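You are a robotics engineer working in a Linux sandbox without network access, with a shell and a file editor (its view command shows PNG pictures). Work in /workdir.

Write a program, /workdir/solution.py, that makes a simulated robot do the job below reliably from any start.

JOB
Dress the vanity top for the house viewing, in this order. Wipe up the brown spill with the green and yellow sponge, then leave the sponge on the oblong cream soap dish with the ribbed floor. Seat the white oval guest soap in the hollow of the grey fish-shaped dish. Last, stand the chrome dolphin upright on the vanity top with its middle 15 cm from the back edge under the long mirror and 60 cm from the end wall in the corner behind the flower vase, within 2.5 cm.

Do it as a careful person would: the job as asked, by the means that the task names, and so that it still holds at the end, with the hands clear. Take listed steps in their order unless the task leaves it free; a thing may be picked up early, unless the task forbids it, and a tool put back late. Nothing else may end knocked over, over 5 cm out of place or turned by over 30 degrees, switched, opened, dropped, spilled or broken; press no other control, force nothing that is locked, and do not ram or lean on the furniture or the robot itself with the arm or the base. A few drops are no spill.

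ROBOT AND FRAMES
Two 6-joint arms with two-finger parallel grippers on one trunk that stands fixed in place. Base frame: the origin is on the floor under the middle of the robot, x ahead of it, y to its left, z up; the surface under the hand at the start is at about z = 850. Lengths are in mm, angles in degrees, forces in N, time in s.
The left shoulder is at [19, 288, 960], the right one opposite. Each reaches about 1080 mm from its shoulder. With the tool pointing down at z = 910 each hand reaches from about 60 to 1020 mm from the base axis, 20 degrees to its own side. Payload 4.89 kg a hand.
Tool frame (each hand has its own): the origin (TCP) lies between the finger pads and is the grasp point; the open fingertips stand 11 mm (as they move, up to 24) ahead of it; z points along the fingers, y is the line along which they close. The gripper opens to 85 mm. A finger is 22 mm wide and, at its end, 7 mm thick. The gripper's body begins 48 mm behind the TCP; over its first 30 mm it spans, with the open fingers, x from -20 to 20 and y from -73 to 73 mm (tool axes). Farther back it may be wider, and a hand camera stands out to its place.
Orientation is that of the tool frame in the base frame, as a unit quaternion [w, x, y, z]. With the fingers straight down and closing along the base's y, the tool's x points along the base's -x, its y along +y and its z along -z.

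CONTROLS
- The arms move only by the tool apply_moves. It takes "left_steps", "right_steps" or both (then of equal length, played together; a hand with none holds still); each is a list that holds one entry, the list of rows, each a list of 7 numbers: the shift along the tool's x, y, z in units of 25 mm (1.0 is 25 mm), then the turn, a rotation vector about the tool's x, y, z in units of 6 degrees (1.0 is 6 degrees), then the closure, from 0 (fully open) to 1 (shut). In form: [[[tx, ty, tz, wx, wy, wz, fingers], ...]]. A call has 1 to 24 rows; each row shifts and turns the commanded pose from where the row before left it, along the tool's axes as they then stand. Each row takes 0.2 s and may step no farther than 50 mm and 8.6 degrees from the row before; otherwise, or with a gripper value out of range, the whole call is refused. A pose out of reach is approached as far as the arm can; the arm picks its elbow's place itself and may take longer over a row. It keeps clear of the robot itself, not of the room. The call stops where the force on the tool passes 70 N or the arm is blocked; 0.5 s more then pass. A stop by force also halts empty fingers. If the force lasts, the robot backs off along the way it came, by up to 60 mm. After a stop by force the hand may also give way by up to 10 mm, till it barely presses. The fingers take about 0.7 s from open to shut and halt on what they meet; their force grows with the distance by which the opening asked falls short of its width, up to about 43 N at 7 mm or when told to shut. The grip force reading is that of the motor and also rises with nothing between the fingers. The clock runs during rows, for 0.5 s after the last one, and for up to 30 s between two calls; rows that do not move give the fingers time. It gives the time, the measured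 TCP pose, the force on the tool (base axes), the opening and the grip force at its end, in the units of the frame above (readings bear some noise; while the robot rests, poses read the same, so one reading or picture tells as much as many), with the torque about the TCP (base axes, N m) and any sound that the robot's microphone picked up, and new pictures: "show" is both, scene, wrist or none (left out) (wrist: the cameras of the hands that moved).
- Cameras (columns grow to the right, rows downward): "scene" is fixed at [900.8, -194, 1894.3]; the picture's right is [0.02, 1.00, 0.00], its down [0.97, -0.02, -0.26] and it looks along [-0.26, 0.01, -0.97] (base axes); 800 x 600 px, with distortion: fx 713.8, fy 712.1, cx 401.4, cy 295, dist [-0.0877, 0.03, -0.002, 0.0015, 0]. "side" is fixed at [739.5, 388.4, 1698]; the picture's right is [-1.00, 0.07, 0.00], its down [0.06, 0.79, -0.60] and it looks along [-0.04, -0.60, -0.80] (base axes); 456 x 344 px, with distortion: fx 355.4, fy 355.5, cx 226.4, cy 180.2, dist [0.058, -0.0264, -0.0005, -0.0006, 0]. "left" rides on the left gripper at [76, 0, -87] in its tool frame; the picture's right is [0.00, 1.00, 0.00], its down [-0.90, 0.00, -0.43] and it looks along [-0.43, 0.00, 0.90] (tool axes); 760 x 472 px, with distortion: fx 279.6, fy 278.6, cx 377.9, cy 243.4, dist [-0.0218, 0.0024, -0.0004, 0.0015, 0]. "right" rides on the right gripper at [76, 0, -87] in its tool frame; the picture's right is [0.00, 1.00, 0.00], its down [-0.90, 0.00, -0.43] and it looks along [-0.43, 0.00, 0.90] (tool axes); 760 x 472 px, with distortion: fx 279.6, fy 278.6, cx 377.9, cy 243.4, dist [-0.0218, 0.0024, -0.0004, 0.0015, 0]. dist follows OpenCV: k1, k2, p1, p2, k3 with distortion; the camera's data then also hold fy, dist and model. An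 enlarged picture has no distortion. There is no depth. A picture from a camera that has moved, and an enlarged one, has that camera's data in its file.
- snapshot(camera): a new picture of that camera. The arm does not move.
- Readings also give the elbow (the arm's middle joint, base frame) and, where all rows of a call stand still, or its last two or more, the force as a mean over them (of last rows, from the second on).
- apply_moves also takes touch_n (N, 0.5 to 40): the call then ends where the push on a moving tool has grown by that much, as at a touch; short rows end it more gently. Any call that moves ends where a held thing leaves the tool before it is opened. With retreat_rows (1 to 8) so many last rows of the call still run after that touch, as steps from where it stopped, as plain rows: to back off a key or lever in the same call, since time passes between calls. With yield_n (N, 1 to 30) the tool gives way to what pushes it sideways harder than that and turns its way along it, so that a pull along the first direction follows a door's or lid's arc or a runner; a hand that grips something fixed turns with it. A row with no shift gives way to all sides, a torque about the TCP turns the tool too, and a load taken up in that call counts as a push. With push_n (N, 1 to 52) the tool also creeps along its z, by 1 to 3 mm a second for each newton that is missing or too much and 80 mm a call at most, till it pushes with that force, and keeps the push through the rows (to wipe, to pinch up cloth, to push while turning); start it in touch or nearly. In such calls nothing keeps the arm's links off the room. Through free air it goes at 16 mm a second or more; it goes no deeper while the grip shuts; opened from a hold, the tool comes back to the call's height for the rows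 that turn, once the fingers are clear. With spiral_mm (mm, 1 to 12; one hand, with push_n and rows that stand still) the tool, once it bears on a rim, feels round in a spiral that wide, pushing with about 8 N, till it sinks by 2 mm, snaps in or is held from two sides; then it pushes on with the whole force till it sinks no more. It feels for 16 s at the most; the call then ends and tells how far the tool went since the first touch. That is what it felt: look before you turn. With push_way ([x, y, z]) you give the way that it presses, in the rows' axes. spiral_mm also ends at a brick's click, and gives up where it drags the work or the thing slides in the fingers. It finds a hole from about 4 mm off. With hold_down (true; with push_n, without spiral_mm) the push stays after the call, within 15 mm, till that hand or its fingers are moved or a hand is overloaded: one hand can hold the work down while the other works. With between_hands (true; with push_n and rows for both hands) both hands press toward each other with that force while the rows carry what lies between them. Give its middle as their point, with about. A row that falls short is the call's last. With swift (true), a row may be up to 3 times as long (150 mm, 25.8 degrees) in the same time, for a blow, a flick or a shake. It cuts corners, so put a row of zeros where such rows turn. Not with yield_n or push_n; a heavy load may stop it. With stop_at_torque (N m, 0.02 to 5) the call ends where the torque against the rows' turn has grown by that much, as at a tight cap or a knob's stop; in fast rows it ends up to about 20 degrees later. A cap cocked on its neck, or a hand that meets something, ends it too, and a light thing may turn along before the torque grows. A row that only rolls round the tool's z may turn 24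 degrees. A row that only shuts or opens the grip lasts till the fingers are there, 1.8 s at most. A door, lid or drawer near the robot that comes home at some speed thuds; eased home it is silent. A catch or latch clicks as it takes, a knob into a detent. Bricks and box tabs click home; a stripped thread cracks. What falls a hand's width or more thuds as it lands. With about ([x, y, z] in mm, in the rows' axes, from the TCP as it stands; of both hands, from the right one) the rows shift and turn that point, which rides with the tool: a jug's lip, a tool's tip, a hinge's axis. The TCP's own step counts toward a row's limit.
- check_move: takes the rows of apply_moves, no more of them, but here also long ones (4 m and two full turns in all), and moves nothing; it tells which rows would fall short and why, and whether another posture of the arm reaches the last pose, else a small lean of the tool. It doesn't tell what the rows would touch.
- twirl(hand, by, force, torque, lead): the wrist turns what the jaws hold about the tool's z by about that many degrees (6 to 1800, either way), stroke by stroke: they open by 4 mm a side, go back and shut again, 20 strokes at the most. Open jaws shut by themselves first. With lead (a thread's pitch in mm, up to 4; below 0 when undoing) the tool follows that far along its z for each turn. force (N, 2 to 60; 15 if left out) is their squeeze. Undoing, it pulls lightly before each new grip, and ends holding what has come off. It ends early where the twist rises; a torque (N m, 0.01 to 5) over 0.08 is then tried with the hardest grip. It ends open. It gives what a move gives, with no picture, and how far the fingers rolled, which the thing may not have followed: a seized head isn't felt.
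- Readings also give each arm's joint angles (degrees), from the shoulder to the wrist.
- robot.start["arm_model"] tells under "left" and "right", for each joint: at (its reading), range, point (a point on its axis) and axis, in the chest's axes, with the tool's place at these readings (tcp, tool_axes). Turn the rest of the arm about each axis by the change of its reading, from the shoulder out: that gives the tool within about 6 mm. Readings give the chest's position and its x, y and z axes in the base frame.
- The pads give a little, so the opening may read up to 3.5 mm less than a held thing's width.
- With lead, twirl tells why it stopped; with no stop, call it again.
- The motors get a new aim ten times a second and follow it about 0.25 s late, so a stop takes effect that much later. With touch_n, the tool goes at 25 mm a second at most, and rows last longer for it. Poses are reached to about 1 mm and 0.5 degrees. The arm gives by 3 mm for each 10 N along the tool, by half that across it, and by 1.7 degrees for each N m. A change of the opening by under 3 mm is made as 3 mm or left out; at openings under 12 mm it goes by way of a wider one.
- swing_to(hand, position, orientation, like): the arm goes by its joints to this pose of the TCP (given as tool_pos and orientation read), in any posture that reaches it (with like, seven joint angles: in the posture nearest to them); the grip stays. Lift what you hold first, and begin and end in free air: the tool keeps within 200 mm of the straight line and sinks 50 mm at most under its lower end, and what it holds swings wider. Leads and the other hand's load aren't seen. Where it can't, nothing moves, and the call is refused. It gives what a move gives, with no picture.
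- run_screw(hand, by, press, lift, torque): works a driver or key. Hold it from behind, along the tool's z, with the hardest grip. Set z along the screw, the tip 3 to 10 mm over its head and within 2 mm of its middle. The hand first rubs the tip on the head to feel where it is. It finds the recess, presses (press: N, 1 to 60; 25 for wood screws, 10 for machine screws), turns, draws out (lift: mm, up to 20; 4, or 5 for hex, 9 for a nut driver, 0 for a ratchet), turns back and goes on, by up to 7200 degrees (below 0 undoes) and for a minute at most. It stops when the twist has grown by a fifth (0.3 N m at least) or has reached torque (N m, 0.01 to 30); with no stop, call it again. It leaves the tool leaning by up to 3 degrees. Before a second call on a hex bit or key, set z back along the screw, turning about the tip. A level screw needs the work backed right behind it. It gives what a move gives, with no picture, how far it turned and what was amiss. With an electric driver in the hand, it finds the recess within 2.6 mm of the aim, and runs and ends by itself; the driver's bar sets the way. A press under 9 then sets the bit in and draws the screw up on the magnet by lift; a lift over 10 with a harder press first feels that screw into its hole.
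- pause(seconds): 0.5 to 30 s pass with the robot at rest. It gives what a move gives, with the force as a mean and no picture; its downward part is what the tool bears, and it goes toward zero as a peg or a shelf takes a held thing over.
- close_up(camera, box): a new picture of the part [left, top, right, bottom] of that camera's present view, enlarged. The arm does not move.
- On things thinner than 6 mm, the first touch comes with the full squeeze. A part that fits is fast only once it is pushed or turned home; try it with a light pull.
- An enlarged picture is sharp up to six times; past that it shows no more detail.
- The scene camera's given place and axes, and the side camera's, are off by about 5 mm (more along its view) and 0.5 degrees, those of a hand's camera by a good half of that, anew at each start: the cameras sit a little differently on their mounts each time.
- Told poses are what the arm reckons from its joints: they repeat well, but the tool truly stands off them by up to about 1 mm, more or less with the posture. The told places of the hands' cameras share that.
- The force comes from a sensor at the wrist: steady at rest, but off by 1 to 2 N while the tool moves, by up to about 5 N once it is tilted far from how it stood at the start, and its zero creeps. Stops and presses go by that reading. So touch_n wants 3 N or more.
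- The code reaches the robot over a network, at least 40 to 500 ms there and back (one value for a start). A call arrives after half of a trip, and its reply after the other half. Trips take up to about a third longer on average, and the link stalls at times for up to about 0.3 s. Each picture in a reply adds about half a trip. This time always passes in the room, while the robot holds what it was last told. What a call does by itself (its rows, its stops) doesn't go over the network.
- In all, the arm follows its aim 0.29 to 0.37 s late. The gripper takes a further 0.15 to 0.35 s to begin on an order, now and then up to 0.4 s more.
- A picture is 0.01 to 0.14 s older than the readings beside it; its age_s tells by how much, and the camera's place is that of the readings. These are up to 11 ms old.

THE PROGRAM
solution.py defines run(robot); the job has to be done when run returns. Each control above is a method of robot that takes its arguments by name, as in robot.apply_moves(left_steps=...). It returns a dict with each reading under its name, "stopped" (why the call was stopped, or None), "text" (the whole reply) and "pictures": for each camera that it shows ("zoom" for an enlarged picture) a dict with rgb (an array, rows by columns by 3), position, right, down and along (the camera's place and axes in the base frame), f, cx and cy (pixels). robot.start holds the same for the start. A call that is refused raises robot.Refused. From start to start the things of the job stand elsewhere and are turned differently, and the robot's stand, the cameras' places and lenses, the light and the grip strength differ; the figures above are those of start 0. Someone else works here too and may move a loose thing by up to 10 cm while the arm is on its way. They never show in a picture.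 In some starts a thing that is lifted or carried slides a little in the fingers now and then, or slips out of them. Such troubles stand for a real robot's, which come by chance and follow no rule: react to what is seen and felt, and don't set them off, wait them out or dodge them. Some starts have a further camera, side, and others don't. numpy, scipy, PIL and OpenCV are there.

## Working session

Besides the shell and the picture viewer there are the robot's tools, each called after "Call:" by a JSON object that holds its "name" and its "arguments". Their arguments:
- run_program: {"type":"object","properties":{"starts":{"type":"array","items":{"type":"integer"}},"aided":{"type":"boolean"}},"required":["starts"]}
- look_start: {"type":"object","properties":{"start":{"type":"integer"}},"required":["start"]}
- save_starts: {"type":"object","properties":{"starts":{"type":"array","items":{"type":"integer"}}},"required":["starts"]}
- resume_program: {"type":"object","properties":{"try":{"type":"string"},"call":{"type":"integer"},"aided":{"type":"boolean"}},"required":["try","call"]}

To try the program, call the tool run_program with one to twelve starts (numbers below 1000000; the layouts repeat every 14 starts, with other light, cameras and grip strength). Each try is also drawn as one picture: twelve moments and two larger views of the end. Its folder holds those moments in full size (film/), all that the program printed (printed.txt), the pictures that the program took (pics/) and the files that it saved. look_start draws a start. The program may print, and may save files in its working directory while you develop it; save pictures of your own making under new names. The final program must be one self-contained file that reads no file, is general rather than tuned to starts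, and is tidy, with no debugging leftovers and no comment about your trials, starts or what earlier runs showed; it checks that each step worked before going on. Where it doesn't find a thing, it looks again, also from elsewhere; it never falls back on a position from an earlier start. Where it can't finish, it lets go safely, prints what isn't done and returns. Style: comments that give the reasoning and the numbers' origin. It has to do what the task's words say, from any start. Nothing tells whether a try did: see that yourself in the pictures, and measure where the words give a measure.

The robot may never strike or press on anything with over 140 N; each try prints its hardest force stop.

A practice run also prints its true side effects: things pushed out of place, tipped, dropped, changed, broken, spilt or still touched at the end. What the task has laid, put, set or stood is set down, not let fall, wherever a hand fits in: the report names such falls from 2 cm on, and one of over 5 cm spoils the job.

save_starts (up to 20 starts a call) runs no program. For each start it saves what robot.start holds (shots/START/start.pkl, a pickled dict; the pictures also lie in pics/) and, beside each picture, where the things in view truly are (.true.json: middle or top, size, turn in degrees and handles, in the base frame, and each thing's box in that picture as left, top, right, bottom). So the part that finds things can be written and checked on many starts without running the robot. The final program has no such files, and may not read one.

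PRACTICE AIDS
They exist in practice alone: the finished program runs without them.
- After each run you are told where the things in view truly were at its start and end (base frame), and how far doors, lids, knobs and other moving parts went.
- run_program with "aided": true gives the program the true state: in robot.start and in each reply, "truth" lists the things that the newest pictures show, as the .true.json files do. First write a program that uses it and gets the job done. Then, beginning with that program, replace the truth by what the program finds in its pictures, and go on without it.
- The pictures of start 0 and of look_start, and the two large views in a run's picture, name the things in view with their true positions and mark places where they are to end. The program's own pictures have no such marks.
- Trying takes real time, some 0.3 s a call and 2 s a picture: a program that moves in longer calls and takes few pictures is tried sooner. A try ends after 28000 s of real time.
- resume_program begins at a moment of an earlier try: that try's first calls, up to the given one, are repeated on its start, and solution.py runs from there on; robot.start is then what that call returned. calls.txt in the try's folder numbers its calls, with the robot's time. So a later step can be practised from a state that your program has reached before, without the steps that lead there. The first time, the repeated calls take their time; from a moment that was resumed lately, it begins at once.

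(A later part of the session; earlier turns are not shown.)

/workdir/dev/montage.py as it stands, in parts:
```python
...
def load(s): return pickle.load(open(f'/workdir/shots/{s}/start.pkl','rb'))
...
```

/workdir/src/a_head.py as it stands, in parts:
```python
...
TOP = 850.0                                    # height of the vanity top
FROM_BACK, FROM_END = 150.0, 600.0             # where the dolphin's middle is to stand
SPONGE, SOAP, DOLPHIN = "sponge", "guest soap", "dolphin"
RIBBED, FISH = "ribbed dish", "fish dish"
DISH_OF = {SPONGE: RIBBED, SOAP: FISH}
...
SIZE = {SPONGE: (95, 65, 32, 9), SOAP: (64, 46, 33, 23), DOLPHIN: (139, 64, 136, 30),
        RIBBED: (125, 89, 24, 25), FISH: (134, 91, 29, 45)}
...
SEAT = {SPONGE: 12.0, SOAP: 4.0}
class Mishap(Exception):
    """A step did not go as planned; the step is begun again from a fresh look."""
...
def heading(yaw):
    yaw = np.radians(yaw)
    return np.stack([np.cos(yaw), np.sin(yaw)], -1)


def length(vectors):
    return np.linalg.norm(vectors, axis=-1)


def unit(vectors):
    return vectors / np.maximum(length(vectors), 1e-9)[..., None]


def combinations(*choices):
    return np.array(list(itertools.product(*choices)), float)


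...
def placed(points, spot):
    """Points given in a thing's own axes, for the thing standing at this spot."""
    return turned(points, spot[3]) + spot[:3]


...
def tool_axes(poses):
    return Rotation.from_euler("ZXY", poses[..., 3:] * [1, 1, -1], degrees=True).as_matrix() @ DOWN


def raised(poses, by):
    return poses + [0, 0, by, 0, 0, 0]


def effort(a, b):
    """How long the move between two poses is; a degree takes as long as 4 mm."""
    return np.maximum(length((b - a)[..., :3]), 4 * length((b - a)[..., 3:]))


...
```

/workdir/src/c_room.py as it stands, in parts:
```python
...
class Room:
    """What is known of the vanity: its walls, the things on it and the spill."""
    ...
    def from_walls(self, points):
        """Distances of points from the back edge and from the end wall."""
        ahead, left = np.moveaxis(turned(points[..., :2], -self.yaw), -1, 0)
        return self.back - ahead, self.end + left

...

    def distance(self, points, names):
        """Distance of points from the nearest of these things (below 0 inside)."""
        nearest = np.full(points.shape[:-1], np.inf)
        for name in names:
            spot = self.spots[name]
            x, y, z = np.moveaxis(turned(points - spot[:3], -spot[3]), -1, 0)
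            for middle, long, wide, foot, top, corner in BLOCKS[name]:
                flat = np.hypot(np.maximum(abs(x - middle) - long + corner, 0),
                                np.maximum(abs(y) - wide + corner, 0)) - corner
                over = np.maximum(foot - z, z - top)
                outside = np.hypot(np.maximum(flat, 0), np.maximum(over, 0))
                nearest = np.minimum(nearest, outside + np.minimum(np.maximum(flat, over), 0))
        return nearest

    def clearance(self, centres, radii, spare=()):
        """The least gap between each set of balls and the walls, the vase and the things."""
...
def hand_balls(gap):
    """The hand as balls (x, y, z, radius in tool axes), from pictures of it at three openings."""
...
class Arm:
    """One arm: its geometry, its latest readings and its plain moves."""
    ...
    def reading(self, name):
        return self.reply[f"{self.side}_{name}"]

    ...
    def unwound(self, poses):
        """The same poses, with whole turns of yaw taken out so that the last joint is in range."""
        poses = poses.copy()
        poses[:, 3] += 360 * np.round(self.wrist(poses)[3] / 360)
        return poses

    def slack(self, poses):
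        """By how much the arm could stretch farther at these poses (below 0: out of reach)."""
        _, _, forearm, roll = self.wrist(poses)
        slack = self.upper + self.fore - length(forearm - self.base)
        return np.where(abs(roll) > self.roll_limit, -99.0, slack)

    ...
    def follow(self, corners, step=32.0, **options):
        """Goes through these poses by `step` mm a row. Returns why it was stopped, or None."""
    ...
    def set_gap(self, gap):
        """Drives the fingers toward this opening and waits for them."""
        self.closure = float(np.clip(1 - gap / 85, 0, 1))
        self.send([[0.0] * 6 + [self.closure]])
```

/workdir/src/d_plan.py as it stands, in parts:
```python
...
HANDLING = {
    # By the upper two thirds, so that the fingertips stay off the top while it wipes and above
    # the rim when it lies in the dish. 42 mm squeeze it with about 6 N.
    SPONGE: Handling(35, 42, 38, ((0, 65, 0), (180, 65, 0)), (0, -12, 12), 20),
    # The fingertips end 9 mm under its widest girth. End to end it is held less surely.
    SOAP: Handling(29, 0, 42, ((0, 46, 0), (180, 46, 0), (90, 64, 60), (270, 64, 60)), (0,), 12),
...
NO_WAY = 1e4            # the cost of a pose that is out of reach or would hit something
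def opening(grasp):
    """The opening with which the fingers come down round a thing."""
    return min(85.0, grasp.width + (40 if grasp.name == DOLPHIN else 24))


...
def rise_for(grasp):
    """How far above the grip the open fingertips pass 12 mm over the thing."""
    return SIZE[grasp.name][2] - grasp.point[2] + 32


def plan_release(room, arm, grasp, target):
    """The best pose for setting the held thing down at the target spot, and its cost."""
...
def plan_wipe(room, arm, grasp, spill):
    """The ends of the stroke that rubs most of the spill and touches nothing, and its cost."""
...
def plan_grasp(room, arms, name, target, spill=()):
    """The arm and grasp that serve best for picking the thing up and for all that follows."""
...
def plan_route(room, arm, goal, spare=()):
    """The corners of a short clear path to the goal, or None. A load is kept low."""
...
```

```bash
cd /workdir/src && python3 - <<'EOF'
s=open('c_room.py').read()
s=s.replace('''    def distance(self, points, names):''','''    def on_top(self, points, margin):
        """Whether points lie this far inside the vanity top."""
        from_back = self.from_walls(points)[0]
        return (from_back > margin) & (from_back < DEPTH - margin)

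    def distance(self, points, names):''')
open('c_room.py','w').write(s)
s=open('a_head.py').read()
s=s.replace('''FROM_BACK, FROM_END''','''DEPTH = 450.0                                  # of the top, from back edge to front edge
FROM_BACK, FROM_END''',1)
open('a_head.py','w').write(s)
EOF
cat > b_see.py <<'EOF'

# -------------------------------------------------------------------------------------- seeing

def behind_balls(eye, points, centres, radii):
    """Whether the sight line from the eye to each point passes through one of the balls."""
    to_ball = centres - eye
    far = length(to_ball) > radii + 15                     # leaves out the camera's own housing
    edge = np.sqrt(1 - (radii[far] / length(to_ball[far])) ** 2)
    return (unit(points - eye) @ unit(to_ball[far]).T > edge).any(-1)


def rounded(long, wide, corner, count=48):
    """Evenly spaced points round an oblong with rounded corners."""
    angle = np.arange(0.5, 361)
    ring = heading(angle) * corner + np.sign(heading(angle)) * (long / 2 - corner, wide / 2 - corner)
    run = np.r_[0, np.cumsum(length(np.diff(ring, axis=0)))]
    at = np.linspace(0, run[-1], count, endpoint=False)
    return np.c_[np.interp(at, run, ring[:, 0]), np.interp(at, run, ring[:, 1])]


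def marks(name, spot):
    """Points round a thing that must be in view for it to be found."""
    long, wide, high, corner = SIZE[name]
    ring = rounded(long + 12, wide + 12, corner, 16)
    return placed(np.r_[np.c_[ring, np.full(16, high)], np.c_[ring, np.zeros(16)]], spot)

EOF
cat >> d_plan.py <<'EOF'

CAMERA = np.array([76.0, 0.0, -87.0])                            # on the hand, in tool axes
CAMERA_AXES = np.array([[0, 1, 0], [-0.9, 0, -0.43], [-0.43, 0, 0.9]])    # right, down, along


def plan_view(room, arm, points, near, subject=None):
    """Poses close to `near` from which the hand's camera looks down on the points, best first."""
    if arm.grasp:                             # a load stays low and level
        rises, pitches = (0, 20), (arm.grasp.pitch,)
    else:
        rises, pitches = (50, 90, 140), (near[5], near[5] / 2, 0, -15, 15)
    steps = range(-160, 161, 40)
    x, y, up, turn, pitch = combinations(steps, steps, rises, (0, -45, 45, -90, 90), pitches).T
    poses = np.c_[near[:3] + np.c_[x, y, up], near[3] + turn, 0 * x, pitch]
    poses = poses[arm.slack(poses) > 6]
    axes = tool_axes(poses)
    local = (points - poses[:, None, :3]) @ axes
    right, down, along = np.moveaxis((local - CAMERA) @ CAMERA_AXES.T, -1, 0)
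    balls = np.vstack([hand_balls(arm.gap)] + ([arm.grasp.balls()] if arm.grasp else []))
    seen = ((abs(right) < 1.2 * along) & (abs(down) < 0.8 * along)
            & ~behind_balls(CAMERA, local, balls[:, :3], balls[:, 3] + 2))
    eyes = poses[:, :3] + axes @ CAMERA
    if DOLPHIN in room.spots and subject != DOLPHIN:         # the only thing tall enough to hide one
        for share in (0.15, 0.3, 0.45):
            seen &= room.distance(points + share * (eyes[:, None] - points), [DOLPHIN]) > 4
    sight = unit(eyes - points.mean(0))
    cost = (400 * (1 - seen.mean(1)) + 250 * (1 - sight[:, 2]) + 0.15 * effort(poses, near)
            + 0.05 * effort(poses, arm.pose))
    poses = poses[cost.argsort()[:300]]
    spare = (arm.grasp.name,) if arm.grasp else ()
    return poses[clearance(room, arm, poses, arm.gap, arm.grasp, spare) > 12]

EOF
cat > e_job.py <<'EOF'

# ------------------------------------------------------------------------------------- the job

class Job:
    def __init__(self, robot):
        self.robot, self.room = robot, Room()
        self.left, self.right = self.arms = Arm(robot, "left"), Arm(robot, "right")
        self.wiped = False

    # --- moving

    def go(self, arm, goal, spare=()):
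        """Moves through free air, and checks that hand and load have arrived."""
        path = plan_route(self.room, arm, goal, spare)
        if path is None:
            raise Mishap(f"the {arm.side} hand has no clear way")
        why = arm.follow(path, step=22 if arm.grasp else 32)
        self.check_hold(arm)
        if why or effort(arm.pose, goal) > 10:
            raise Mishap(f"the {arm.side} hand did not arrive: {why}")

    def check_hold(self, arm):
        pass

    def park(self, arm):
        """High over the floor on the arm's own side: out of the other arm's way and out of view."""
        goal = np.array([480, arm.base[1] * 1.1, 1180, 0, 0, 0])
        if effort(arm.pose, goal) > 20:
            self.go(arm, goal)

    def view(self, arm, points, near, subject=None):
        """Takes a picture of the points from a good place close to the pose `near`."""
        for pose in plan_view(self.room, arm, points, near, subject)[:6]:
            if plan_route(self.room, arm, pose):
                self.go(arm, pose)
                return self.picture(arm)
        raise Mishap(f"the {arm.side} hand finds no place to look from")

    def picture(self, arm):
        return self.robot.snapshot(camera=arm.side)

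    def target(self, name):
        room = self.room
        if name == DOLPHIN:
            return np.r_[room.at(FROM_BACK, FROM_END), TOP, room.spots[DOLPHIN][3]]
        return raised_spot(room.spots[DISH_OF[name]], SEAT[name])

    def pick(self, name, spill=()):
        room = self.room
        for _ in range(4):
            arm, grasp = plan_grasp(room, self.arms, name, self.target(name), spill)
            print("grasp", arm.side, grasp)
            self.park(self.left if arm is self.right else self.right)
            arm.closure = 1 - opening(grasp) / 85
            near = arm.unwound(grasp.poses(room.spots[name]))[0]
            if self.follow_up(self.view(arm, marks(name, room.spots[name]), raised(near, 30), name), name) > 15:
                continue
            pose = arm.unwound(grasp.poses(room.spots[name]))[0]
            self.go(arm, raised(pose, rise_for(grasp)), (name,))
            if self.follow_up(self.picture(arm), name) < 6:
                break
        else:
            raise Mishap(f"the {name} does not keep still")
        arm.follow([pose], step=10, touch_n=5)
        if effort(arm.pose, pose) > 5:
            raise Mishap(f"the fingers met something on the way down to the {name}")
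        arm.set_gap(HANDLING[name].squeeze)
        print("gripped", arm.gap, arm.reading("finger_force"))
        arm.grasp = grasp
        why = arm.follow([raised(pose, HANDLING[name].hover)], step=10)
        print("lifted", why, arm.gap, arm.reading("finger_force"))
        if why:
            raise Mishap(why)
        return arm

    def wipe(self, arm):
        room = self.room
        for _ in range(3):
            ends, cost = plan_wipe(room, arm, arm.grasp, room.spill)
            print("wipe", np.round(ends), cost)
            if effort(arm.pose, ends[1]) < effort(arm.pose, ends[0]):
                ends = ends[::-1]
            self.go(arm, raised(ends[0], 18))
            arm.follow([raised(ends[0], -12)], step=10, touch_n=3)
            ends[:, 2] = arm.pose[2]
            print("touch", arm.pose)
            why = arm.follow([ends[1], ends[0]] * 2, step=22, push_n=6, push_way=list(map(float, -arm.axes[2])))
            print("wiped", why, arm.pose, arm.gap, arm.reading("finger_force"), arm.reading("contact_force"))
            arm.follow([raised(arm.pose, 40)], step=15)
            ring = np.c_[room.spill.mean(0) + 45 * heading(np.arange(0, 360, 20)), np.full(18, TOP)]
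            self.view(arm, ring, arm.pose)
            self.wiped = True
            break

    def put(self, arm):
        room, grasp = self.room, arm.grasp
        name, dish, hover = grasp.name, DISH_OF.get(grasp.name), HANDLING[grasp.name].hover
        for _ in range(3):
            pose, cost = plan_release(room, arm, grasp, self.target(name))
            print("release", np.round(pose), cost)
            if cost >= NO_WAY:
                raise Mishap(f"with this grip the {name} cannot be put in its place")
            above = raised(pose, hover - SEAT.get(name, 0) + 0.5 * abs(pose[4]))
            if dish is None or self.follow_up(self.view(arm, marks(dish, room.spots[dish]), above, dish), dish) < 4:
                break
        self.go(arm, above, (dish,))
        self.picture(arm)
        why = arm.follow([raised(pose, -12)], step=10, touch_n=3.5)
        print("down", why and why[:60], np.round(arm.pose - pose, 1), arm.gap, arm.reading("finger_force"), arm.reading("contact_force"))
        room.spots[name] = grasp.spot(arm.pose)
        arm.set_gap(grasp.width + (30 if name == DOLPHIN else 9))
        arm.grasp = None
        arm.follow([raised(arm.pose, rise_for(grasp))], step=12)
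        self.follow_up(self.view(arm, marks(name, room.spots[name]), arm.pose, name), name)

    def deliver(self, name):
        for _ in range(3):
            try:
                arm = self.pick(name, self.room.spill if not self.wiped else ())
                if not self.wiped:
                    self.wipe(arm)
                self.put(arm)
                return
            except Mishap as mishap:
                print("MISHAP", mishap, [a.reply["text"] for a in self.arms if a.grasp])
                for arm in self.arms:
                    if arm.grasp:
                        self.picture(arm)
                        self.robot.snapshot(camera="scene")
                        arm.set_gap(85)
                        arm.follow([raised(arm.pose, 60)])
                        arm.grasp = None
                self.follow_up(self.robot.snapshot(camera="scene"), name)


def raised_spot(spot, by):
    return spot + [0, 0, by, 0]


def run(robot):
    job = Job(robot)
    job.survey()
    for name in (SPONGE, SOAP, DOLPHIN):
        job.deliver(name)
    for arm in job.arms:
        job.park(arm)
EOF
cat > z_aided.py <<'EOF'

# ---- development harness
import pickle
NAMES = {"sponge": SPONGE, "guest soap": SOAP, "chrome dolphin": DOLPHIN, "soap dish": RIBBED, "spa dish": FISH}
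def true_spots(things):
    out = {}
    for t in things:
        n = NAMES.get(t["name"])
        if n == SPONGE:
            k = np.array(t["corners"]); e = max([k[1]-k[0]+k[2]-k[3], k[2]-k[1]+k[3]-k[0]], key=lambda v: np.hypot(*v[:2]))
            out[n] = np.r_[t["centre"][:2], t["centre"][2]-16, np.degrees(np.arctan2(e[1], e[0]))]
        elif n == FISH: out[n] = np.r_[t["top"][:2], t["top"][2]-4, t["yaw"]]
        elif n: out[n] = np.r_[t["centre"][:2], t["foot_top_z"][0], t["yaw"]]
    return out

class Recorder:
    def __init__(s, robot):
        s.robot, s.start, s.Refused, s.log, s.known = robot, robot.start, robot.Refused, [], {}
        s.note("start", {}, robot.start)
    def note(s, name, kw, r):
        r2 = dict(r)
        r2["pictures"] = {c: {**p, "rgb": cv2.imencode(".png", np.ascontiguousarray(p["rgb"]))[1]} for c, p in (r.get("pictures") or {}).items()}
        s.log.append((name, kw, r2))
        for n, spot in true_spots(r.get("truth") or []).items():
            if n in s.known and length(spot[:3]-s.known[n][:3]) > 4:
                print("   [truth] call", len(s.log)-1, n, np.round(s.known[n]), "->", np.round(spot))
            s.known[n] = spot
    def __getattr__(s, name):
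        def call(**kw):
            r = getattr(s.robot, name)(**kw); s.note(name, kw, r); return r
        return call

def survey(self):
    T = {t["name"]: t for t in self.robot.start["truth"]}
    v = T["vanity top"]["top"]
    self.room.spots = true_spots(self.robot.start["truth"])
    self.room.back, self.room.end = v[0]+250, 850-v[1]
    p = self.robot.start["pictures"]["scene"]
    xs, ys = np.meshgrid(np.arange(v[0]-190, v[0]+200, 2.), np.arange(v[1]-100, v[1]+200, 2.), indexing="ij")
    X = np.stack([xs, ys, 0*xs+TOP], -1)-p["position"]
    uv = cv2.projectPoints((X @ np.array([p["right"], p["down"], p["along"]]).T).reshape(-1, 3), np.zeros(3), np.zeros(3), np.array([[p["f"], 0, p["cx"]], [0, p["fy"], p["cy"]], [0, 0, 1]]), p["dist"])[0].reshape(*xs.shape, 2).astype(np.float32)
    im = np.log(cv2.remap(np.ascontiguousarray(p["rgb"]), uv[..., 0], uv[..., 1], 1)+5.)
    c = im[..., 0]-im[..., 2]; m = (c-np.median(c) > 0.2) & (self.room.distance(np.stack([xs, ys, 0*xs+TOP], -1), [SPONGE, DOLPHIN]) > 30)
    n, lab, st, _ = cv2.connectedComponentsWithStats(m.astype(np.uint8)); m = lab == 1+st[1:, 4].argmax()
    self.room.spill = np.c_[xs[m], ys[m]]
    print("spill", self.room.spill.mean(0), m.sum()*4)
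    self.go(self.left, np.array([540., 110, 1260, 0, 0, 12])); self.go(self.right, np.array([540., -420, 1260, 0, 0, 12]))
    self.picture(self.left); self.picture(self.right)
    self.go(self.right, np.r_[self.room.at(480, 290), 1130, 0, 0, 0]); self.picture(self.right)

def follow_up(self, reply, name):
    T = true_spots(reply["truth"])
    moved = 0
    for n in T:
        d = length((T[n]-self.room.spots[n])[:2])
        if n == name: moved = d
        if not any(a.grasp and a.grasp.name == n for a in self.arms): self.room.spots[n] = T[n]
    return moved
Job.survey, Job.follow_up = survey, follow_up
_run = run
def run(robot):
    rec = Recorder(robot)
    try: _run(rec)
    finally: pickle.dump(rec.log, open("log.pkl", "wb"))
EOF
cat a_head.py b_see.py c_room.py d_plan.py e_job.py z_aided.py > ../solution.py
cat > ../dev/fake.py <<'EOF'
"""Kinematic stand-in for the robot, to exercise the planners offline (truth-based harness only)."""
import sys, json, pickle, time, numpy as np
sys.path.insert(0,'/workdir')
import solution as S
from scipy.spatial.transform import Rotation as Rot
class Fake:
    class Refused(Exception): pass
    def __init__(s,st):
        s.start=pickle.load(open(f'/workdir/shots/{st}/start.pkl','rb'))
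        s.start['truth']=json.load(open(f'/workdir/shots/{st}/pics/000_scene.true.json'))['things']
        s.state={k:v for k,v in s.start.items() if k not in('pictures','arm_model')}
        s.rows=0;s.calls=0;s.pics=0
    def apply_moves(s,left_steps=None,right_steps=None,**kw):
        s.calls+=1
        for h,st in(('left',left_steps),('right',right_steps)):
            if not st: continue
            p=np.array(s.state[h+'_tool_pos']);R=Rot.from_quat(np.roll(s.state[h+'_orientation'],-1))
            assert 1<=len(st[0])<=24
            for r in st[0]:
                s.rows+=1
                assert np.linalg.norm(r[:3])<=2 and np.linalg.norm(r[3:6])<=8.6/6 and 0<=r[6]<=1
                p=p+R.apply(np.array(r[:3])*25);R=R*Rot.from_rotvec(np.array(r[3:6])*6,degrees=True)
            if kw.get('touch_n')==3 or kw.get('touch_n')==3.5: p=p+[0,0,12]
            s.state=dict(s.state);s.state[h+'_tool_pos']=list(p);s.state[h+'_orientation']=list(np.roll(R.as_quat(),1));s.state[h+'_finger_gap']=max(85*(1-r[6]),40)
        return dict(s.state)
    def snapshot(s,camera): s.pics+=1; return dict(s.state)
if __name__=='__main__':
    import os; os.chdir('/tmp')
    for st in map(int,sys.argv[1:]):
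        f=Fake(st);t=time.time();print('=====',st);S.run(f);print('rows',f.rows,'calls',f.calls,'pics',f.pics,'cpu %.1f'%(time.time()-t))
EOF
cd ../dev && python3 fake.py 0 1 2 3 4 5 6 7 8 9 10 11 12 13 2>&1 | grep -v -E "^(gripped|lifted|touch|wiped|down)" | cut -c1-200
```

```text
===== 0
spill [ 693.91581633 -121.97193878] 3136
grasp left Grasp(name='sponge', yaw=0, pitch=10, point=array([-2.43107449,  0.        , 34.78730854]), width=65)
wipe [[ 728. -169.  885.   40.    0.   10.]
 [ 651.  -77.  885.   40.    0.   10.]] 0.0024863882854130994
  1.27222187e-14  1.00000000e+01]
  1.27222187e-14  1.00000000e+01] 42.0 0.1 [0.0, 0.0, 0.0]
release [856.  35. 897. -28.   0.  10.] 0.0
grasp right Grasp(name='guest soap', yaw=0, pitch=0, point=array([ 0.,  0., 29.]), width=46)
release [ 901. -243.  883.  117.    0.    0.] 0.0
grasp right Grasp(name='dolphin', yaw=180, pitch=0, point=array([  0.,   0., 112.]), width=37)
release [ 880. -450.  962.    0.    0.    0.] 0.0
rows 258 calls 43 pics 18 cpu 3.7
===== 1
spill [ 684.52591656 -165.44879899] 3164
grasp right Grasp(name='sponge', yaw=0, pitch=20, point=array([-4.78828201,  0.        , 34.15569669]), width=65)
wipe [[ 742. -159.  884.  100.    0.   20.]
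 [ 624. -180.  884.  100.    0.   20.]] 0.2112837048668361
  1.27222187e-14  2.00000000e+01]
  1.27222187e-14  2.00000000e+01] 42.0 0.1 [0.0, 0.0, 0.0]
release [932.  -3. 896.  32.   0.  20.] 0.0
grasp right Grasp(name='guest soap', yaw=0, pitch=0, point=array([ 0.,  0., 29.]), width=46)
release [ 896. -191.  883.   -4.    0.    0.] 0.0
grasp right Grasp(name='dolphin', yaw=180, pitch=0, point=array([  0.,   0., 112.]), width=37)
release [ 880. -500.  962.    0.    0.    0.] 0.0
rows 273 calls 43 pics 18 cpu 4.6
===== 2
spill [ 644.12260536 -117.50957854] 3132
grasp left Grasp(name='sponge', yaw=180, pitch=0, point=array([ 0.,  0., 35.]), width=65)
wipe [[ 680.  -70.  885.  -40.    0.    0.]
 [ 602. -162.  885.  -40.    0.    0.]] 0.2530344897661507
  -0.        ]
  -0.        ] 42.0 0.0 [0.0, 0.0, 0.0]
release [756.  96. 897. -19.   0.   0.] 0.0
grasp right Grasp(name='guest soap', yaw=0, pitch=0, point=array([ 0.,  0., 29.]), width=46)
release [817. -95. 883. -49.   0.   0.] 0.0
grasp right Grasp(name='dolphin', yaw=180, pitch=0, point=array([  0.,   0., 112.]), width=37)
release [ 830. -450.  962.    0.    0.    0.] 0.0
rows 261 calls 43 pics 18 cpu 2.1
===== 3
spill [ 647.00789474 -181.13421053] 3040
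grasp left Grasp(name='sponge', yaw=0, pitch=-30, point=array([ 7.        ,  0.        , 33.12435565]), width=65)
wipe [[ 700. -204.  883.   60.    0.  -30.]
 [ 597. -144.  883.   60.    0.  -30.]] 0.17174744114610052
  -30.        ]
  -30.        ] 42.0 0.0 [0.0, 0.0, 0.0]
release [902.  24. 895. 120.   0. -30.] 29.354384216893155
grasp right Grasp(name='guest soap', yaw=0, pitch=-20, point=array([ 4.78828201,  0.        , 28.15569669]), width=46)
release [ 892. -342.  882. -107.    8.  -20.] 32.143389875179906
grasp right Grasp(name='dolphin', yaw=0, pitch=0, point=array([  0.,   0., 112.]), width=37)
release [ 830. -500.  962. -180.    0.    0.] 0.0
rows 286 calls 43 pics 18 cpu 3.1
===== 4
spill [ 759.59490446 -123.17197452] 3140
grasp right Grasp(name='sponge', yaw=180, pitch=30, point=array([ 7.00000000e+00, -8.57252759e-16,  3.31243557e+01]), width=65)
wipe [[ 762.  -60.  883.  -20.    0.   30.]
 [ 738. -126.  883.  -20.    0.   30.]] 81.8969046304842
  1.27222187e-14  3.00000000e+01]
  1.27222187e-14  3.00000000e+01] 42.0 0.1 [0.0, 0.0, 0.0]
release [943.   9. 895.  52.   0.  30.] 0.0
grasp right Grasp(name='guest soap', yaw=0, pitch=0, point=array([ 0.,  0., 29.]), width=46)
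release [ 900. -150.  883.  -17.    0.    0.] 0.0
grasp right Grasp(name='dolphin', yaw=180, pitch=0, point=array([  0.,   0., 112.]), width=37)
release [ 930. -450.  962.    0.    0.    0.] 2.6895425128540182
rows 265 calls 44 pics 18 cpu 13.2
===== 5
spill [ 746.37270341 -128.14173228] 3048
grasp left Grasp(name='sponge', yaw=0, pitch=-20, point=array([ 4.78828201,  0.        , 34.15569669]), width=65)
wipe [[ 804. -133.  884.   80.    0.  -20.]
 [ 686. -112.  884.   80.    0.  -20.]] 0.24318107537861453
  -20.        ]
  -20.        ] 42.0 0.0 [0.0, 0.0, 0.0]
release [ 931.    5.  896. -170.    0.  -20.] 9.694389430561955
grasp right Grasp(name='guest soap', yaw=0, pitch=-10, point=array([ 2.43107449,  0.        , 28.78730854]), width=46)
release [ 939. -184.  883.  117.   -4.  -10.] 16.0
grasp right Grasp(name='dolphin', yaw=180, pitch=0, point=array([  0.,   0., 112.]), width=37)
release [ 930. -450.  962.    0.    0.    0.] 2.6992019797547755
rows 321 calls 45 pics 18 cpu 3.4
===== 6
spill [ 657.36243386 -177.19312169] 3024
grasp left Grasp(name='sponge', yaw=0, pitch=20, point=array([-4.78828201,  0.        , 34.15569669]), width=65)
wipe [[ 650. -236.  884.    0.    0.   20.]
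 [ 650. -116.  884.    0.    0.   20.]] 1.2421194552727597
   20.        ]
   20.        ] 42.0 0.1 [0.0, 0.0, 0.0]
release [886.  43. 896.  49.   0.  20.] 0.0
grasp right Grasp(name='guest soap', yaw=180, pitch=0, point=array([ 0.,  0., 29.]), width=46)
release [ 799. -310.  883.  -56.    0.    0.] 0.0
grasp right Grasp(name='dolphin', yaw=180, pitch=0, point=array([  0.,   0., 112.]), width=37)
release [ 830. -500.  962.    0.    0.    0.] 0.0
rows 262 calls 43 pics 18 cpu 3.8
===== 7
spill [ 765.56330749 -165.90180879] 3096
grasp left Grasp(name='sponge', yaw=0, pitch=30, point=array([-7.        ,  0.        , 33.12435565]), width=65)
wipe [[ 756. -226.  883.    0.    0.   30.]
 [ 756. -106.  883.    0.    0.   30.]] 0.9826912029026655
   30.        ]
   30.        ] 42.0 0.1 [0.0, 0.0, 0.0]
release [959.  14. 894. -86.  12.  30.] 49.529491446702195
grasp right Grasp(name='guest soap', yaw=0, pitch=20, point=array([-4.78828201,  0.        , 28.15569669]), width=46)
release [ 981. -280.  882.   40.    0.   20.] 0.0
grasp right Grasp(name='dolphin', yaw=180, pitch=10, point=array([ 2.43107449e+00, -2.97720759e-16,  1.11787309e+02]), width=37)
release [ 928. -500.  962.    0.    0.   10.] 0.0
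rows 284 calls 43 pics 18 cpu 3.3
===== 8
spill [ 756.47263017 -124.71028037] 2996
grasp right Grasp(name='sponge', yaw=0, pitch=10, point=array([-2.43107449,  0.        , 34.78730854]), width=65)
wipe [[ 731. -179.  885.  -20.    0.   10.]
 [ 772.  -66.  885.  -20.    0.   10.]] 1.2887162951331639
 -1.27222187e-14  1.00000000e+01]
 -1.27222187e-14  1.00000000e+01] 42.0 0.1 [0.0, 0.0, 0.0]
release [776.  67. 897.  -1.   0.  10.] 0.0
grasp right Grasp(name='guest soap', yaw=180, pitch=0, point=array([ 0.,  0., 29.]), width=46)
release [ 839. -264.  883.   90.    0.    0.] 0.0
grasp right Grasp(name='dolphin', yaw=180, pitch=0, point=array([  0.,   0., 112.]), width=37)
release [ 930. -450.  962.    0.    0.    0.] 2.6944014013078004
rows 265 calls 42 pics 18 cpu 2.8
===== 9
spill [ 758.02853437 -117.57457847] 3084
grasp left Grasp(name='sponge', yaw=0, pitch=0, point=array([ 0.,  0., 35.]), width=65)
wipe [[ 716. -162.  885.  -40.    0.    0.]
 [ 794.  -70.  885.  -40.    0.    0.]] 6.690703741714518
   -0.        ]
   -0.        ] 42.0 0.0 [0.0, 0.0, 0.0]
release [891. 139. 897.  81.   0.   0.] 0.0
grasp right Grasp(name='guest soap', yaw=180, pitch=10, point=array([ 2.43107449e+00, -2.97720759e-16,  2.87873085e+01]), width=46)
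release [ 942. -123.  883.    8.    0.   10.] 0.04362470652426964
grasp right Grasp(name='dolphin', yaw=180, pitch=0, point=array([  0.,   0., 112.]), width=37)
release [ 930. -450.  962.    0.    0.    0.] 2.687492304866282
rows 296 calls 44 pics 18 cpu 2.7
===== 10
spill [ 710.98377029 -129.01872659] 3204
grasp left Grasp(name='sponge', yaw=180, pitch=0, point=array([ 0.,  0., 35.]), width=65)
wipe [[ 730.  -72.  885.  -20.    0.    0.]
 [ 688. -184.  885.  -20.    0.    0.]] 0.19974480431157515
  -0.        ]
  -0.        ] 42.0 0.0 [0.0, 0.0, 0.0]
release [876. 112. 897.  50.   0.   0.] 0.0
grasp right Grasp(name='guest soap', yaw=180, pitch=0, point=array([ 0.,  0., 29.]), width=46)
release [ 872. -128.  883.   67.    0.    0.] 0.0
grasp right Grasp(name='dolphin', yaw=180, pitch=0, point=array([  0.,   0., 112.]), width=37)
release [ 880. -450.  962.    0.    0.    0.] 0.0
rows 267 calls 43 pics 18 cpu 2.9
===== 11
spill [ 650.97  -120.405] 3200
grasp left Grasp(name='sponge', yaw=180, pitch=0, point=array([ 0.,  0., 35.]), width=65)
wipe [[ 688.  -74.  885.  -40.    0.    0.]
 [ 610. -166.  885.  -40.    0.    0.]] 0.06700958729549598
  -0.        ]
  -0.        ] 42.0 0.1 [0.0, 0.0, 0.0]
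release [831.  97. 897. -82.   0.   0.] 0.0
grasp right Grasp(name='guest soap', yaw=90, pitch=20, point=array([-2.93197712e-16, -4.78828201e+00,  2.81556967e+01]), width=64)
release [ 903. -190.  882.    0.    0.   20.] 0.0
grasp right Grasp(name='dolphin', yaw=180, pitch=0, point=array([  0.,   0., 112.]), width=37)
release [ 830. -450.  962.    0.    0.    0.] 0.0
rows 264 calls 43 pics 18 cpu 3.1
===== 12
spill [ 698.74365482 -118.43654822] 3152
grasp left Grasp(name='sponge', yaw=0, pitch=-10, point=array([ 2.43107449,  0.        , 34.78730854]), width=65)
wipe [[ 757. -126.  885.   80.    0.  -10.]
 [ 638. -105.  885.   80.    0.  -10.]] 0.41162455403518977
  -10.        ]
  -10.        ] 42.0 0.1 [0.0, 0.0, 0.0]
release [ 907.  114.  897. -160.    0.  -10.] 0.0
grasp right Grasp(name='guest soap', yaw=0, pitch=-20, point=array([ 4.78828201,  0.        , 28.15569669]), width=46)
release [ 896. -187.  882. -125.    0.  -20.] 0.0
grasp right Grasp(name='dolphin', yaw=180, pitch=0, point=array([  0.,   0., 112.]), width=37)
release [ 880. -450.  962.    0.    0.    0.] 0.0
rows 306 calls 44 pics 18 cpu 3.3
===== 13
spill [ 648.39011704 -126.62158648] 3076
grasp right Grasp(name='sponge', yaw=0, pitch=0, point=array([ 0.,  0., 35.]), width=65)
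wipe [[ 698. -156.  885.   60.    0.    0.]
 [ 594.  -96.  885.   60.    0.    0.]] 0.30025519568842257
  -0.        ]
  -0.        ] 42.0 0.2 [0.0, 0.0, 0.0]
release [868. -59. 897.  77.   0.   0.] 2.7143703679200826
grasp right Grasp(name='guest soap', yaw=180, pitch=0, point=array([ 0.,  0., 29.]), width=46)
release [ 822. -272.  883.  -90.    0.    0.] 0.0
MISHAP no grip on the dolphin is clear and in reach []
MISHAP no grip on the dolphin is clear and in reach []
MISHAP no grip on the dolphin is clear and in reach []
rows 235 calls 34 pics 17 cpu 4.0
```

Call:
{"name": "run_program", "arguments": {"starts": [2,3,4,5,6,7,8,9,10,11,12,13], "aided": true}}

```text
start 2: the program ran to its end; ended at 105 s after 61 calls; force stops 0; side effects: none; picture: runs/006_start2/film.png
truly, at the start (base frame, mm): sponge middle [586.0, 56.0, 866.0]; soap dish middle [756.0, 96.0, 862.0], turned -19.0 degrees; guest soap middle [831.0, -307.0, 867.0], turned 53.0 degrees; spa dish top [817.0, -95.0, 854.0], turned -49.0 degrees; chrome dolphin middle [624.0, -444.0, 918.0], turned -180.0 degrees; vanity top top [730.0, -200.0, 850.0], turned -180.0 degrees
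truly, at the end (base frame, mm): sponge middle [756.0, 96.0, 880.0]; soap dish middle [756.0, 96.0, 862.0], turned -19.0 degrees; guest soap middle [817.0, -95.0, 871.0], turned -49.0 degrees; spa dish top [817.0, -95.0, 854.0], turned -49.0 degrees; chrome dolphin middle [830.0, -450.0, 918.0], turned 180.0 degrees; vanity top top [730.0, -200.0, 850.0], turned -180.0 degrees
truly, parts that move: window basin hot tap turns from 0 (shut) to 90 (open) degrees: 0 at the start, 0 to 0 on the way, 0 at the end; vanity top drawer slides from 0 (shut) to 293 (open) mm: 0 at the start, 0 to 0 on the way, 0 at the end; side basin cold tap turns from 0 (shut) to 90 (open) degrees: 0 at the start, 0 to 0 on the way, 0 at the end
0536 -117.50957854] 3132
grasp left Grasp(name='sponge', yaw=180, pitch=0, point=array([ 0.,  0., 35.]), width=65)
gripped 43.6 7.1
   [truth] call 14 sponge [586.  56. 850. 145.] -> [585.  56. 878. 145.]
lifted None 43.2 4.8
wipe [[ 680.  -70.  885.  -40.    0.    0.]
 [ 602. -162.  885.  -40.    0.    0.]] 0.2670162807389591
   [truth] call 15 sponge [585.  56. 878. 145.] -> [679. -70. 861. 140.]
   [truth] call 16 sponge [679. -70. 861. 140.] -> [680. -70. 851. 140.]
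touch [ 6.79500000e+02 -7.05000000e+01  8.91900000e+02 -3.99857512e+01
  3.91681862e-02  1.07655329e-01]
   [truth] call 17 sponge [680. -70. 851. 140.] -> [677. -74. 850. 140.]
wiped None [ 6.78800000e+02 -7.22000000e+01  8.85900000e+02 -4.01332579e+01
 -2.83676555e-01  2.25659444e-01] 43.6 7.1 [-2.3, -2.7, 5.7]
   [truth] call 18 sponge [677. -74. 850. 140.] -> [680. -71. 881. 140.]
   [truth] call 19 sponge [680. -71. 881. 140.] -> [760. -70. 901. 140.]
release [756.  96. 897. -19.   0.   0.] 0.0
   [truth] call 21 sponge [760. -70. 901. 140.] -> [757. -24. 901. 161.]
   [truth] call 23 sponge [757. -24. 901. 161.] -> [756.  96. 880. 161.]
   [truth] call 25 sponge [756.  96. 880. 161.] -> [756.  96. 861. 161.]
down stopped in row 4 (left hand): the force on the tool changed  [-0.1 -0.6  4.  -0.1  0.2 -0.3] 43.2 5.7 [-0.1, 0.2, 1.8]
grasp right Grasp(name='guest soap', yaw=0, pitch=0, point=array([ 0.,  0., 29.]), width=46)
gripped 46.0 28.9
   [truth] call 37 guest soap [ 831. -307.  850.   53.] -> [ 831. -307.  892.   53.]
lifted None 46.0 28.7
release [817. -95. 883. -49.   0.   0.] 0.0
   [truth] call 38 guest soap [ 831. -307.  892.   53.] -> [855. -54. 912.  41.]
   [truth] call 40 guest soap [855. -54. 912.  41.] -> [818. -95. 892. -49.]
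   [truth] call 42 guest soap [818. -95. 892. -49.] -> [817. -95. 854. -49.]
down stopped in row 5 (right hand): the force on the tool changed [ 0.   0.  -0.4 -0.   0.  -0.3] 46.0 28.7 [0.6, 0.2, 1.0]
grasp right Grasp(name='dolphin', yaw=180, pitch=0, point=array([  0.,   0., 112.]), width=37)
gripped 36.0 28.6
   [truth] call 53 dolphin [ 624. -444.  850. -180.] -> [ 622. -444.  866.  180.]
lifted None 36.0 28.4
release [ 830. -450.  962.    0.    0.    0.] 0.0
   [truth] call 54 dolphin [ 622. -444.  866.  180.] -> [ 829. -450.  868.  180.]
   [truth] call 56 dolphin [ 829. -450.  868.  180.] -> [ 830. -450.  850.  180.]
down stopped in row 4 (right hand): the force on the tool changed [ 0.6 -0.2  1.3 -0.1 -0.2  0. ] 36.0 28.8 [0.0, 0.6, -1.4]

start 3: the program ran to its end; ended at 102 s after 61 calls; force stops 0; side effects: none; picture: runs/006_start3/film.png
truly, at the start (base frame, mm): sponge middle [764.0, -19.0, 866.0]; soap dish middle [906.0, 18.0, 862.0], turned -66.0 degrees; guest soap middle [721.0, -380.0, 867.0], turned -79.0 degrees; spa dish top [897.0, -339.0, 854.0], turned 73.0 degrees; chrome dolphin middle [616.0, -507.0, 918.0], turned -180.0 degrees; vanity top top [730.0, -250.0, 850.0], turned -180.0 degrees
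truly, at the end (base frame, mm): sponge middle [907.0, 17.0, 880.0]; soap dish middle [906.0, 18.0, 862.0], turned -66.0 degrees; guest soap middle [894.0, -340.0, 871.0], turned -109.0 degrees; spa dish top [893.0, -339.0, 854.0], turned 71.0 degrees; chrome dolphin middle [830.0, -501.0, 918.0], turned -180.0 degrees; vanity top top [730.0, -250.0, 850.0], turned -180.0 degrees
truly, parts that move: window basin hot tap turns from 0 (shut) to 90 (open) degrees: 0 at the start, 0 to 0 on the way, 0 at the end; vanity top drawer slides from 0 (shut) to 293 (open) mm: 0 at the start, 0 to 0 on the way, 0 at the end; side basin cold tap turns from 0 (shut) to 90 (open) degrees: 0 at the start, 0 to 0 on the way, 0 at the end; left power point switch turns from -10 (shut) to 10 (open) degrees: -10 at the start, -10 to -10 on the way, -10 at the end
onge', yaw=0, pitch=-30, point=array([ 7.        ,  0.        , 33.12435565]), width=65)
gripped 43.7 6.8
   [truth] call 14 sponge [764. -20. 850.  63.] -> [762. -20. 880.  63.]
lifted None 43.2 6.0
wipe [[ 700. -204.  883.   60.    0.  -30.]
 [ 597. -144.  883.   60.    0.  -30.]] 0.17553763778376458
   [truth] call 15 sponge [762. -20. 880.  63.] -> [ 695. -212.  863.   60.]
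   [truth] call 16 sponge [ 695. -212.  863.   60.] -> [ 696. -212.  851.   60.]
touch [ 7.00200000e+02 -2.04200000e+02  8.88100000e+02  6.01561729e+01
 -7.05222683e-02 -3.01679891e+01]
wiped None [ 7.00300000e+02 -2.02900000e+02  8.85300000e+02  5.96297772e+01
  3.02147314e-01 -2.98853531e+01] 43.7 6.2 [-1.8, 1.1, 5.5]
   [truth] call 18 sponge [ 694. -209.  850.   60.] -> [ 696. -211.  884.   60.]
   [truth] call 19 sponge [ 696. -211.  884.   60.] -> [736. -91. 904.  60.]
release [902.  24. 895. 120.   0. -30.] 29.354384216893155
   [truth] call 21 sponge [736. -91. 904.  60.] -> [787.  17. 881. 121.]
   [truth] call 23 sponge [787.  17. 881. 121.] -> [906.  16. 881. 120.]
   [truth] call 25 sponge [906.  16. 881. 120.] -> [908.  16. 861. 121.]
down stopped in row 4 (left hand): the force on the tool changed  [ 0.9 -1.   2.5 -0.1 -0.1  0. ] 43.2 5.8 [-0.5, 0.3, 3.0]
grasp right Grasp(name='guest soap', yaw=0, pitch=-20, point=array([ 4.78828201,  0.        , 28.15569669]), width=46)
gripped 46.0 34.0
   [truth] call 37 guest soap [ 720. -380.  850.  -79.] -> [ 721. -380.  891.  -79.]
lifted None 46.0 33.4
release [ 892. -342.  882. -107.    8.  -20.] 32.143389875179906
   [truth] call 38 guest soap [ 721. -380.  891.  -79.] -> [ 773. -378.  915. -107.]
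   [truth] call 40 guest soap [ 773. -378.  915. -107.] -> [ 895. -339.  892. -108.]
   [truth] call 42 guest soap [ 895. -339.  892. -108.] -> [ 895. -339.  851. -107.]
down stopped in row 6 (right hand): the force on the tool changed [ 0.  -0.3  1.   0.1  0.1  0.1] 46.0 33.9 [0.9, -0.4, 2.8]
grasp right Grasp(name='dolphin', yaw=0, pitch=0, point=array([  0.,   0., 112.]), width=37)
gripped 35.9 33.9
   [truth] call 53 dolphin [ 616. -507.  850.  180.] -> [ 616. -508.  866. -180.]
lifted None 35.9 33.7
release [ 830. -500.  962. -180.    0.    0.] 0.0
   [truth] call 54 dolphin [ 616. -508.  866. -180.] -> [ 830. -501.  867.  180.]
   [truth] call 56 dolphin [ 830. -501.  867.  180.] -> [ 831. -501.  850. -180.]
down stopped in row 4 (right hand): the force on the tool changed [0.1 0.2 1.6 0.2 0.2 0.1] 35.9 33.9 [0.2, 0.1, -0.7]

start 4: the program ran to its end; ended at 114 s after 62 calls; force stops 0; side effects: none; picture: runs/006_start4/film.png
truly, at the start (base frame, mm): sponge middle [749.0, 134.0, 866.0]; soap dish middle [947.0, 15.0, 862.0], turned -128.0 degrees; guest soap middle [730.0, -213.0, 867.0], turned 91.0 degrees; spa dish top [900.0, -150.0, 854.0], turned -17.0 degrees; chrome dolphin middle [816.0, -352.0, 918.0], turned -180.0 degrees; vanity top top [830.0, -200.0, 850.0], turned -180.0 degrees; fish soap dish middle [910.0, -153.0, 865.0], turned -17.0 degrees
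truly, at the end (base frame, mm): sponge middle [948.0, 16.0, 880.0]; soap dish middle [947.0, 15.0, 862.0], turned -128.0 degrees; guest soap middle [900.0, -150.0, 871.0], turned -17.0 degrees; spa dish top [900.0, -150.0, 854.0], turned -17.0 degrees; chrome dolphin middle [929.0, -449.0, 918.0], turned 180.0 degrees; vanity top top [830.0, -200.0, 850.0], turned -180.0 degrees
truly, parts that move: window basin hot tap turns from 0 (shut) to 90 (open) degrees: 0 at the start, 0 to 0 on the way, 0 at the end; vanity top drawer slides from 0 (shut) to 293 (open) mm: 0 at the start, 0 to 0 on the way, 0 at the end; side basin cold tap turns from 0 (shut) to 90 (open) degrees: 0 at the start, 0 to 0 on the way, 0 at the end; left power point switch turns from -10 (shut) to 10 (open) degrees: -10 at the start, -10 to -10 on the way, -10 at the end
[truth] call 15 sponge [751. 134. 850. 135.] -> [751. 133. 878. 135.]
lifted None 43.6 4.8
wipe [[ 762.  -60.  883.  -20.    0.   30.]
 [ 738. -126.  883.  -20.    0.   30.]] 81.89936546868904
   [truth] call 16 sponge [751. 133. 878. 135.] -> [771. -62. 862. 160.]
   [truth] call 17 sponge [771. -62. 862. 160.] -> [771. -62. 851. 161.]
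touch [ 7.61700000e+02 -5.95000000e+01  8.88100000e+02 -1.96390479e+01
  1.73345214e-01  3.02149769e+01]
   [truth] call 18 sponge [771. -62. 851. 161.] -> [770. -67. 850. 160.]
wiped None [ 7.61500000e+02 -6.19000000e+01  8.81300000e+02 -2.04597756e+01
 -2.73314204e-01  2.98446504e+01] 44.5 6.7 [-1.5, -3.5, 5.5]
   [truth] call 19 sponge [770. -67. 850. 160.] -> [770. -63. 879. 160.]
   [truth] call 20 sponge [770. -63. 879. 160.] -> [810. -63. 899. 160.]
release [943.   9. 895.  52.   0.  30.] 0.0
   [truth] call 22 sponge [810. -63. 899. 160.] -> [ 913. -148.  901.    8.]
   [truth] call 24 sponge [ 913. -148.  901.    7.] -> [948.  17. 881.  53.]
   [truth] call 26 sponge [948.  17. 881.  53.] -> [949.  17. 861.  52.]
down stopped in row 4 (right hand): the force on the tool changed [ 0.8 -0.2  2.6 -0.1 -0.4  0.1] 43.9 5.8 [-0.8, 0.3, 1.2]
grasp right Grasp(name='guest soap', yaw=0, pitch=0, point=array([ 0.,  0., 29.]), width=46)
gripped 46.1 34.0
   [truth] call 37 guest soap [ 731. -213.  850.   91.] -> [ 731. -214.  891.   92.]
lifted None 46.1 33.7
release [ 900. -150.  883.  -17.    0.    0.] 0.0
   [truth] call 38 guest soap [ 731. -214.  891.   92.] -> [ 808. -226.  909.  -40.]
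   [truth] call 39 guest soap [ 808. -226.  909.  -40.] -> [ 820. -229.  912.  -62.]
   [truth] call 41 guest soap [ 820. -229.  912.  -61.] -> [ 899. -149.  891.  -17.]
   [truth] call 43 guest soap [ 899. -149.  891.  -17.] -> [ 900. -150.  854.  -17.]
down stopped in row 5 (right hand): the force on the tool changed [ 0.  -0.4 -0.1 -0.1  0.1  0.2] 46.1 33.7 [-0.4, 0.5, 1.3]
grasp right Grasp(name='dolphin', yaw=180, pitch=0, point=array([  0.,   0., 112.]), width=37)
gripped 36.0 34.2
   [truth] call 54 dolphin [ 816. -351.  850.  180.] -> [ 815. -352.  867. -180.]
lifted None 36.0 33.2
release [ 930. -450.  962.    0.    0.    0.] 2.6895425128540182
   [truth] call 55 dolphin [ 815. -352.  867. -180.] -> [ 930. -450.  869. -180.]
   [truth] call 57 dolphin [ 930. -450.  868. -180.] -> [ 929. -449.  850. -180.]
down stopped in row 4 (right hand): the force on the tool changed [-0.6  0.8  1.2  0.1 -0.1 -0. ] 36.0 33.9 [-0.4, 0.2, -1.4]

start 5: the program ran to its end; ended at 136 s after 63 calls; force stops 0; side effects: none; picture: runs/006_start5/film.png
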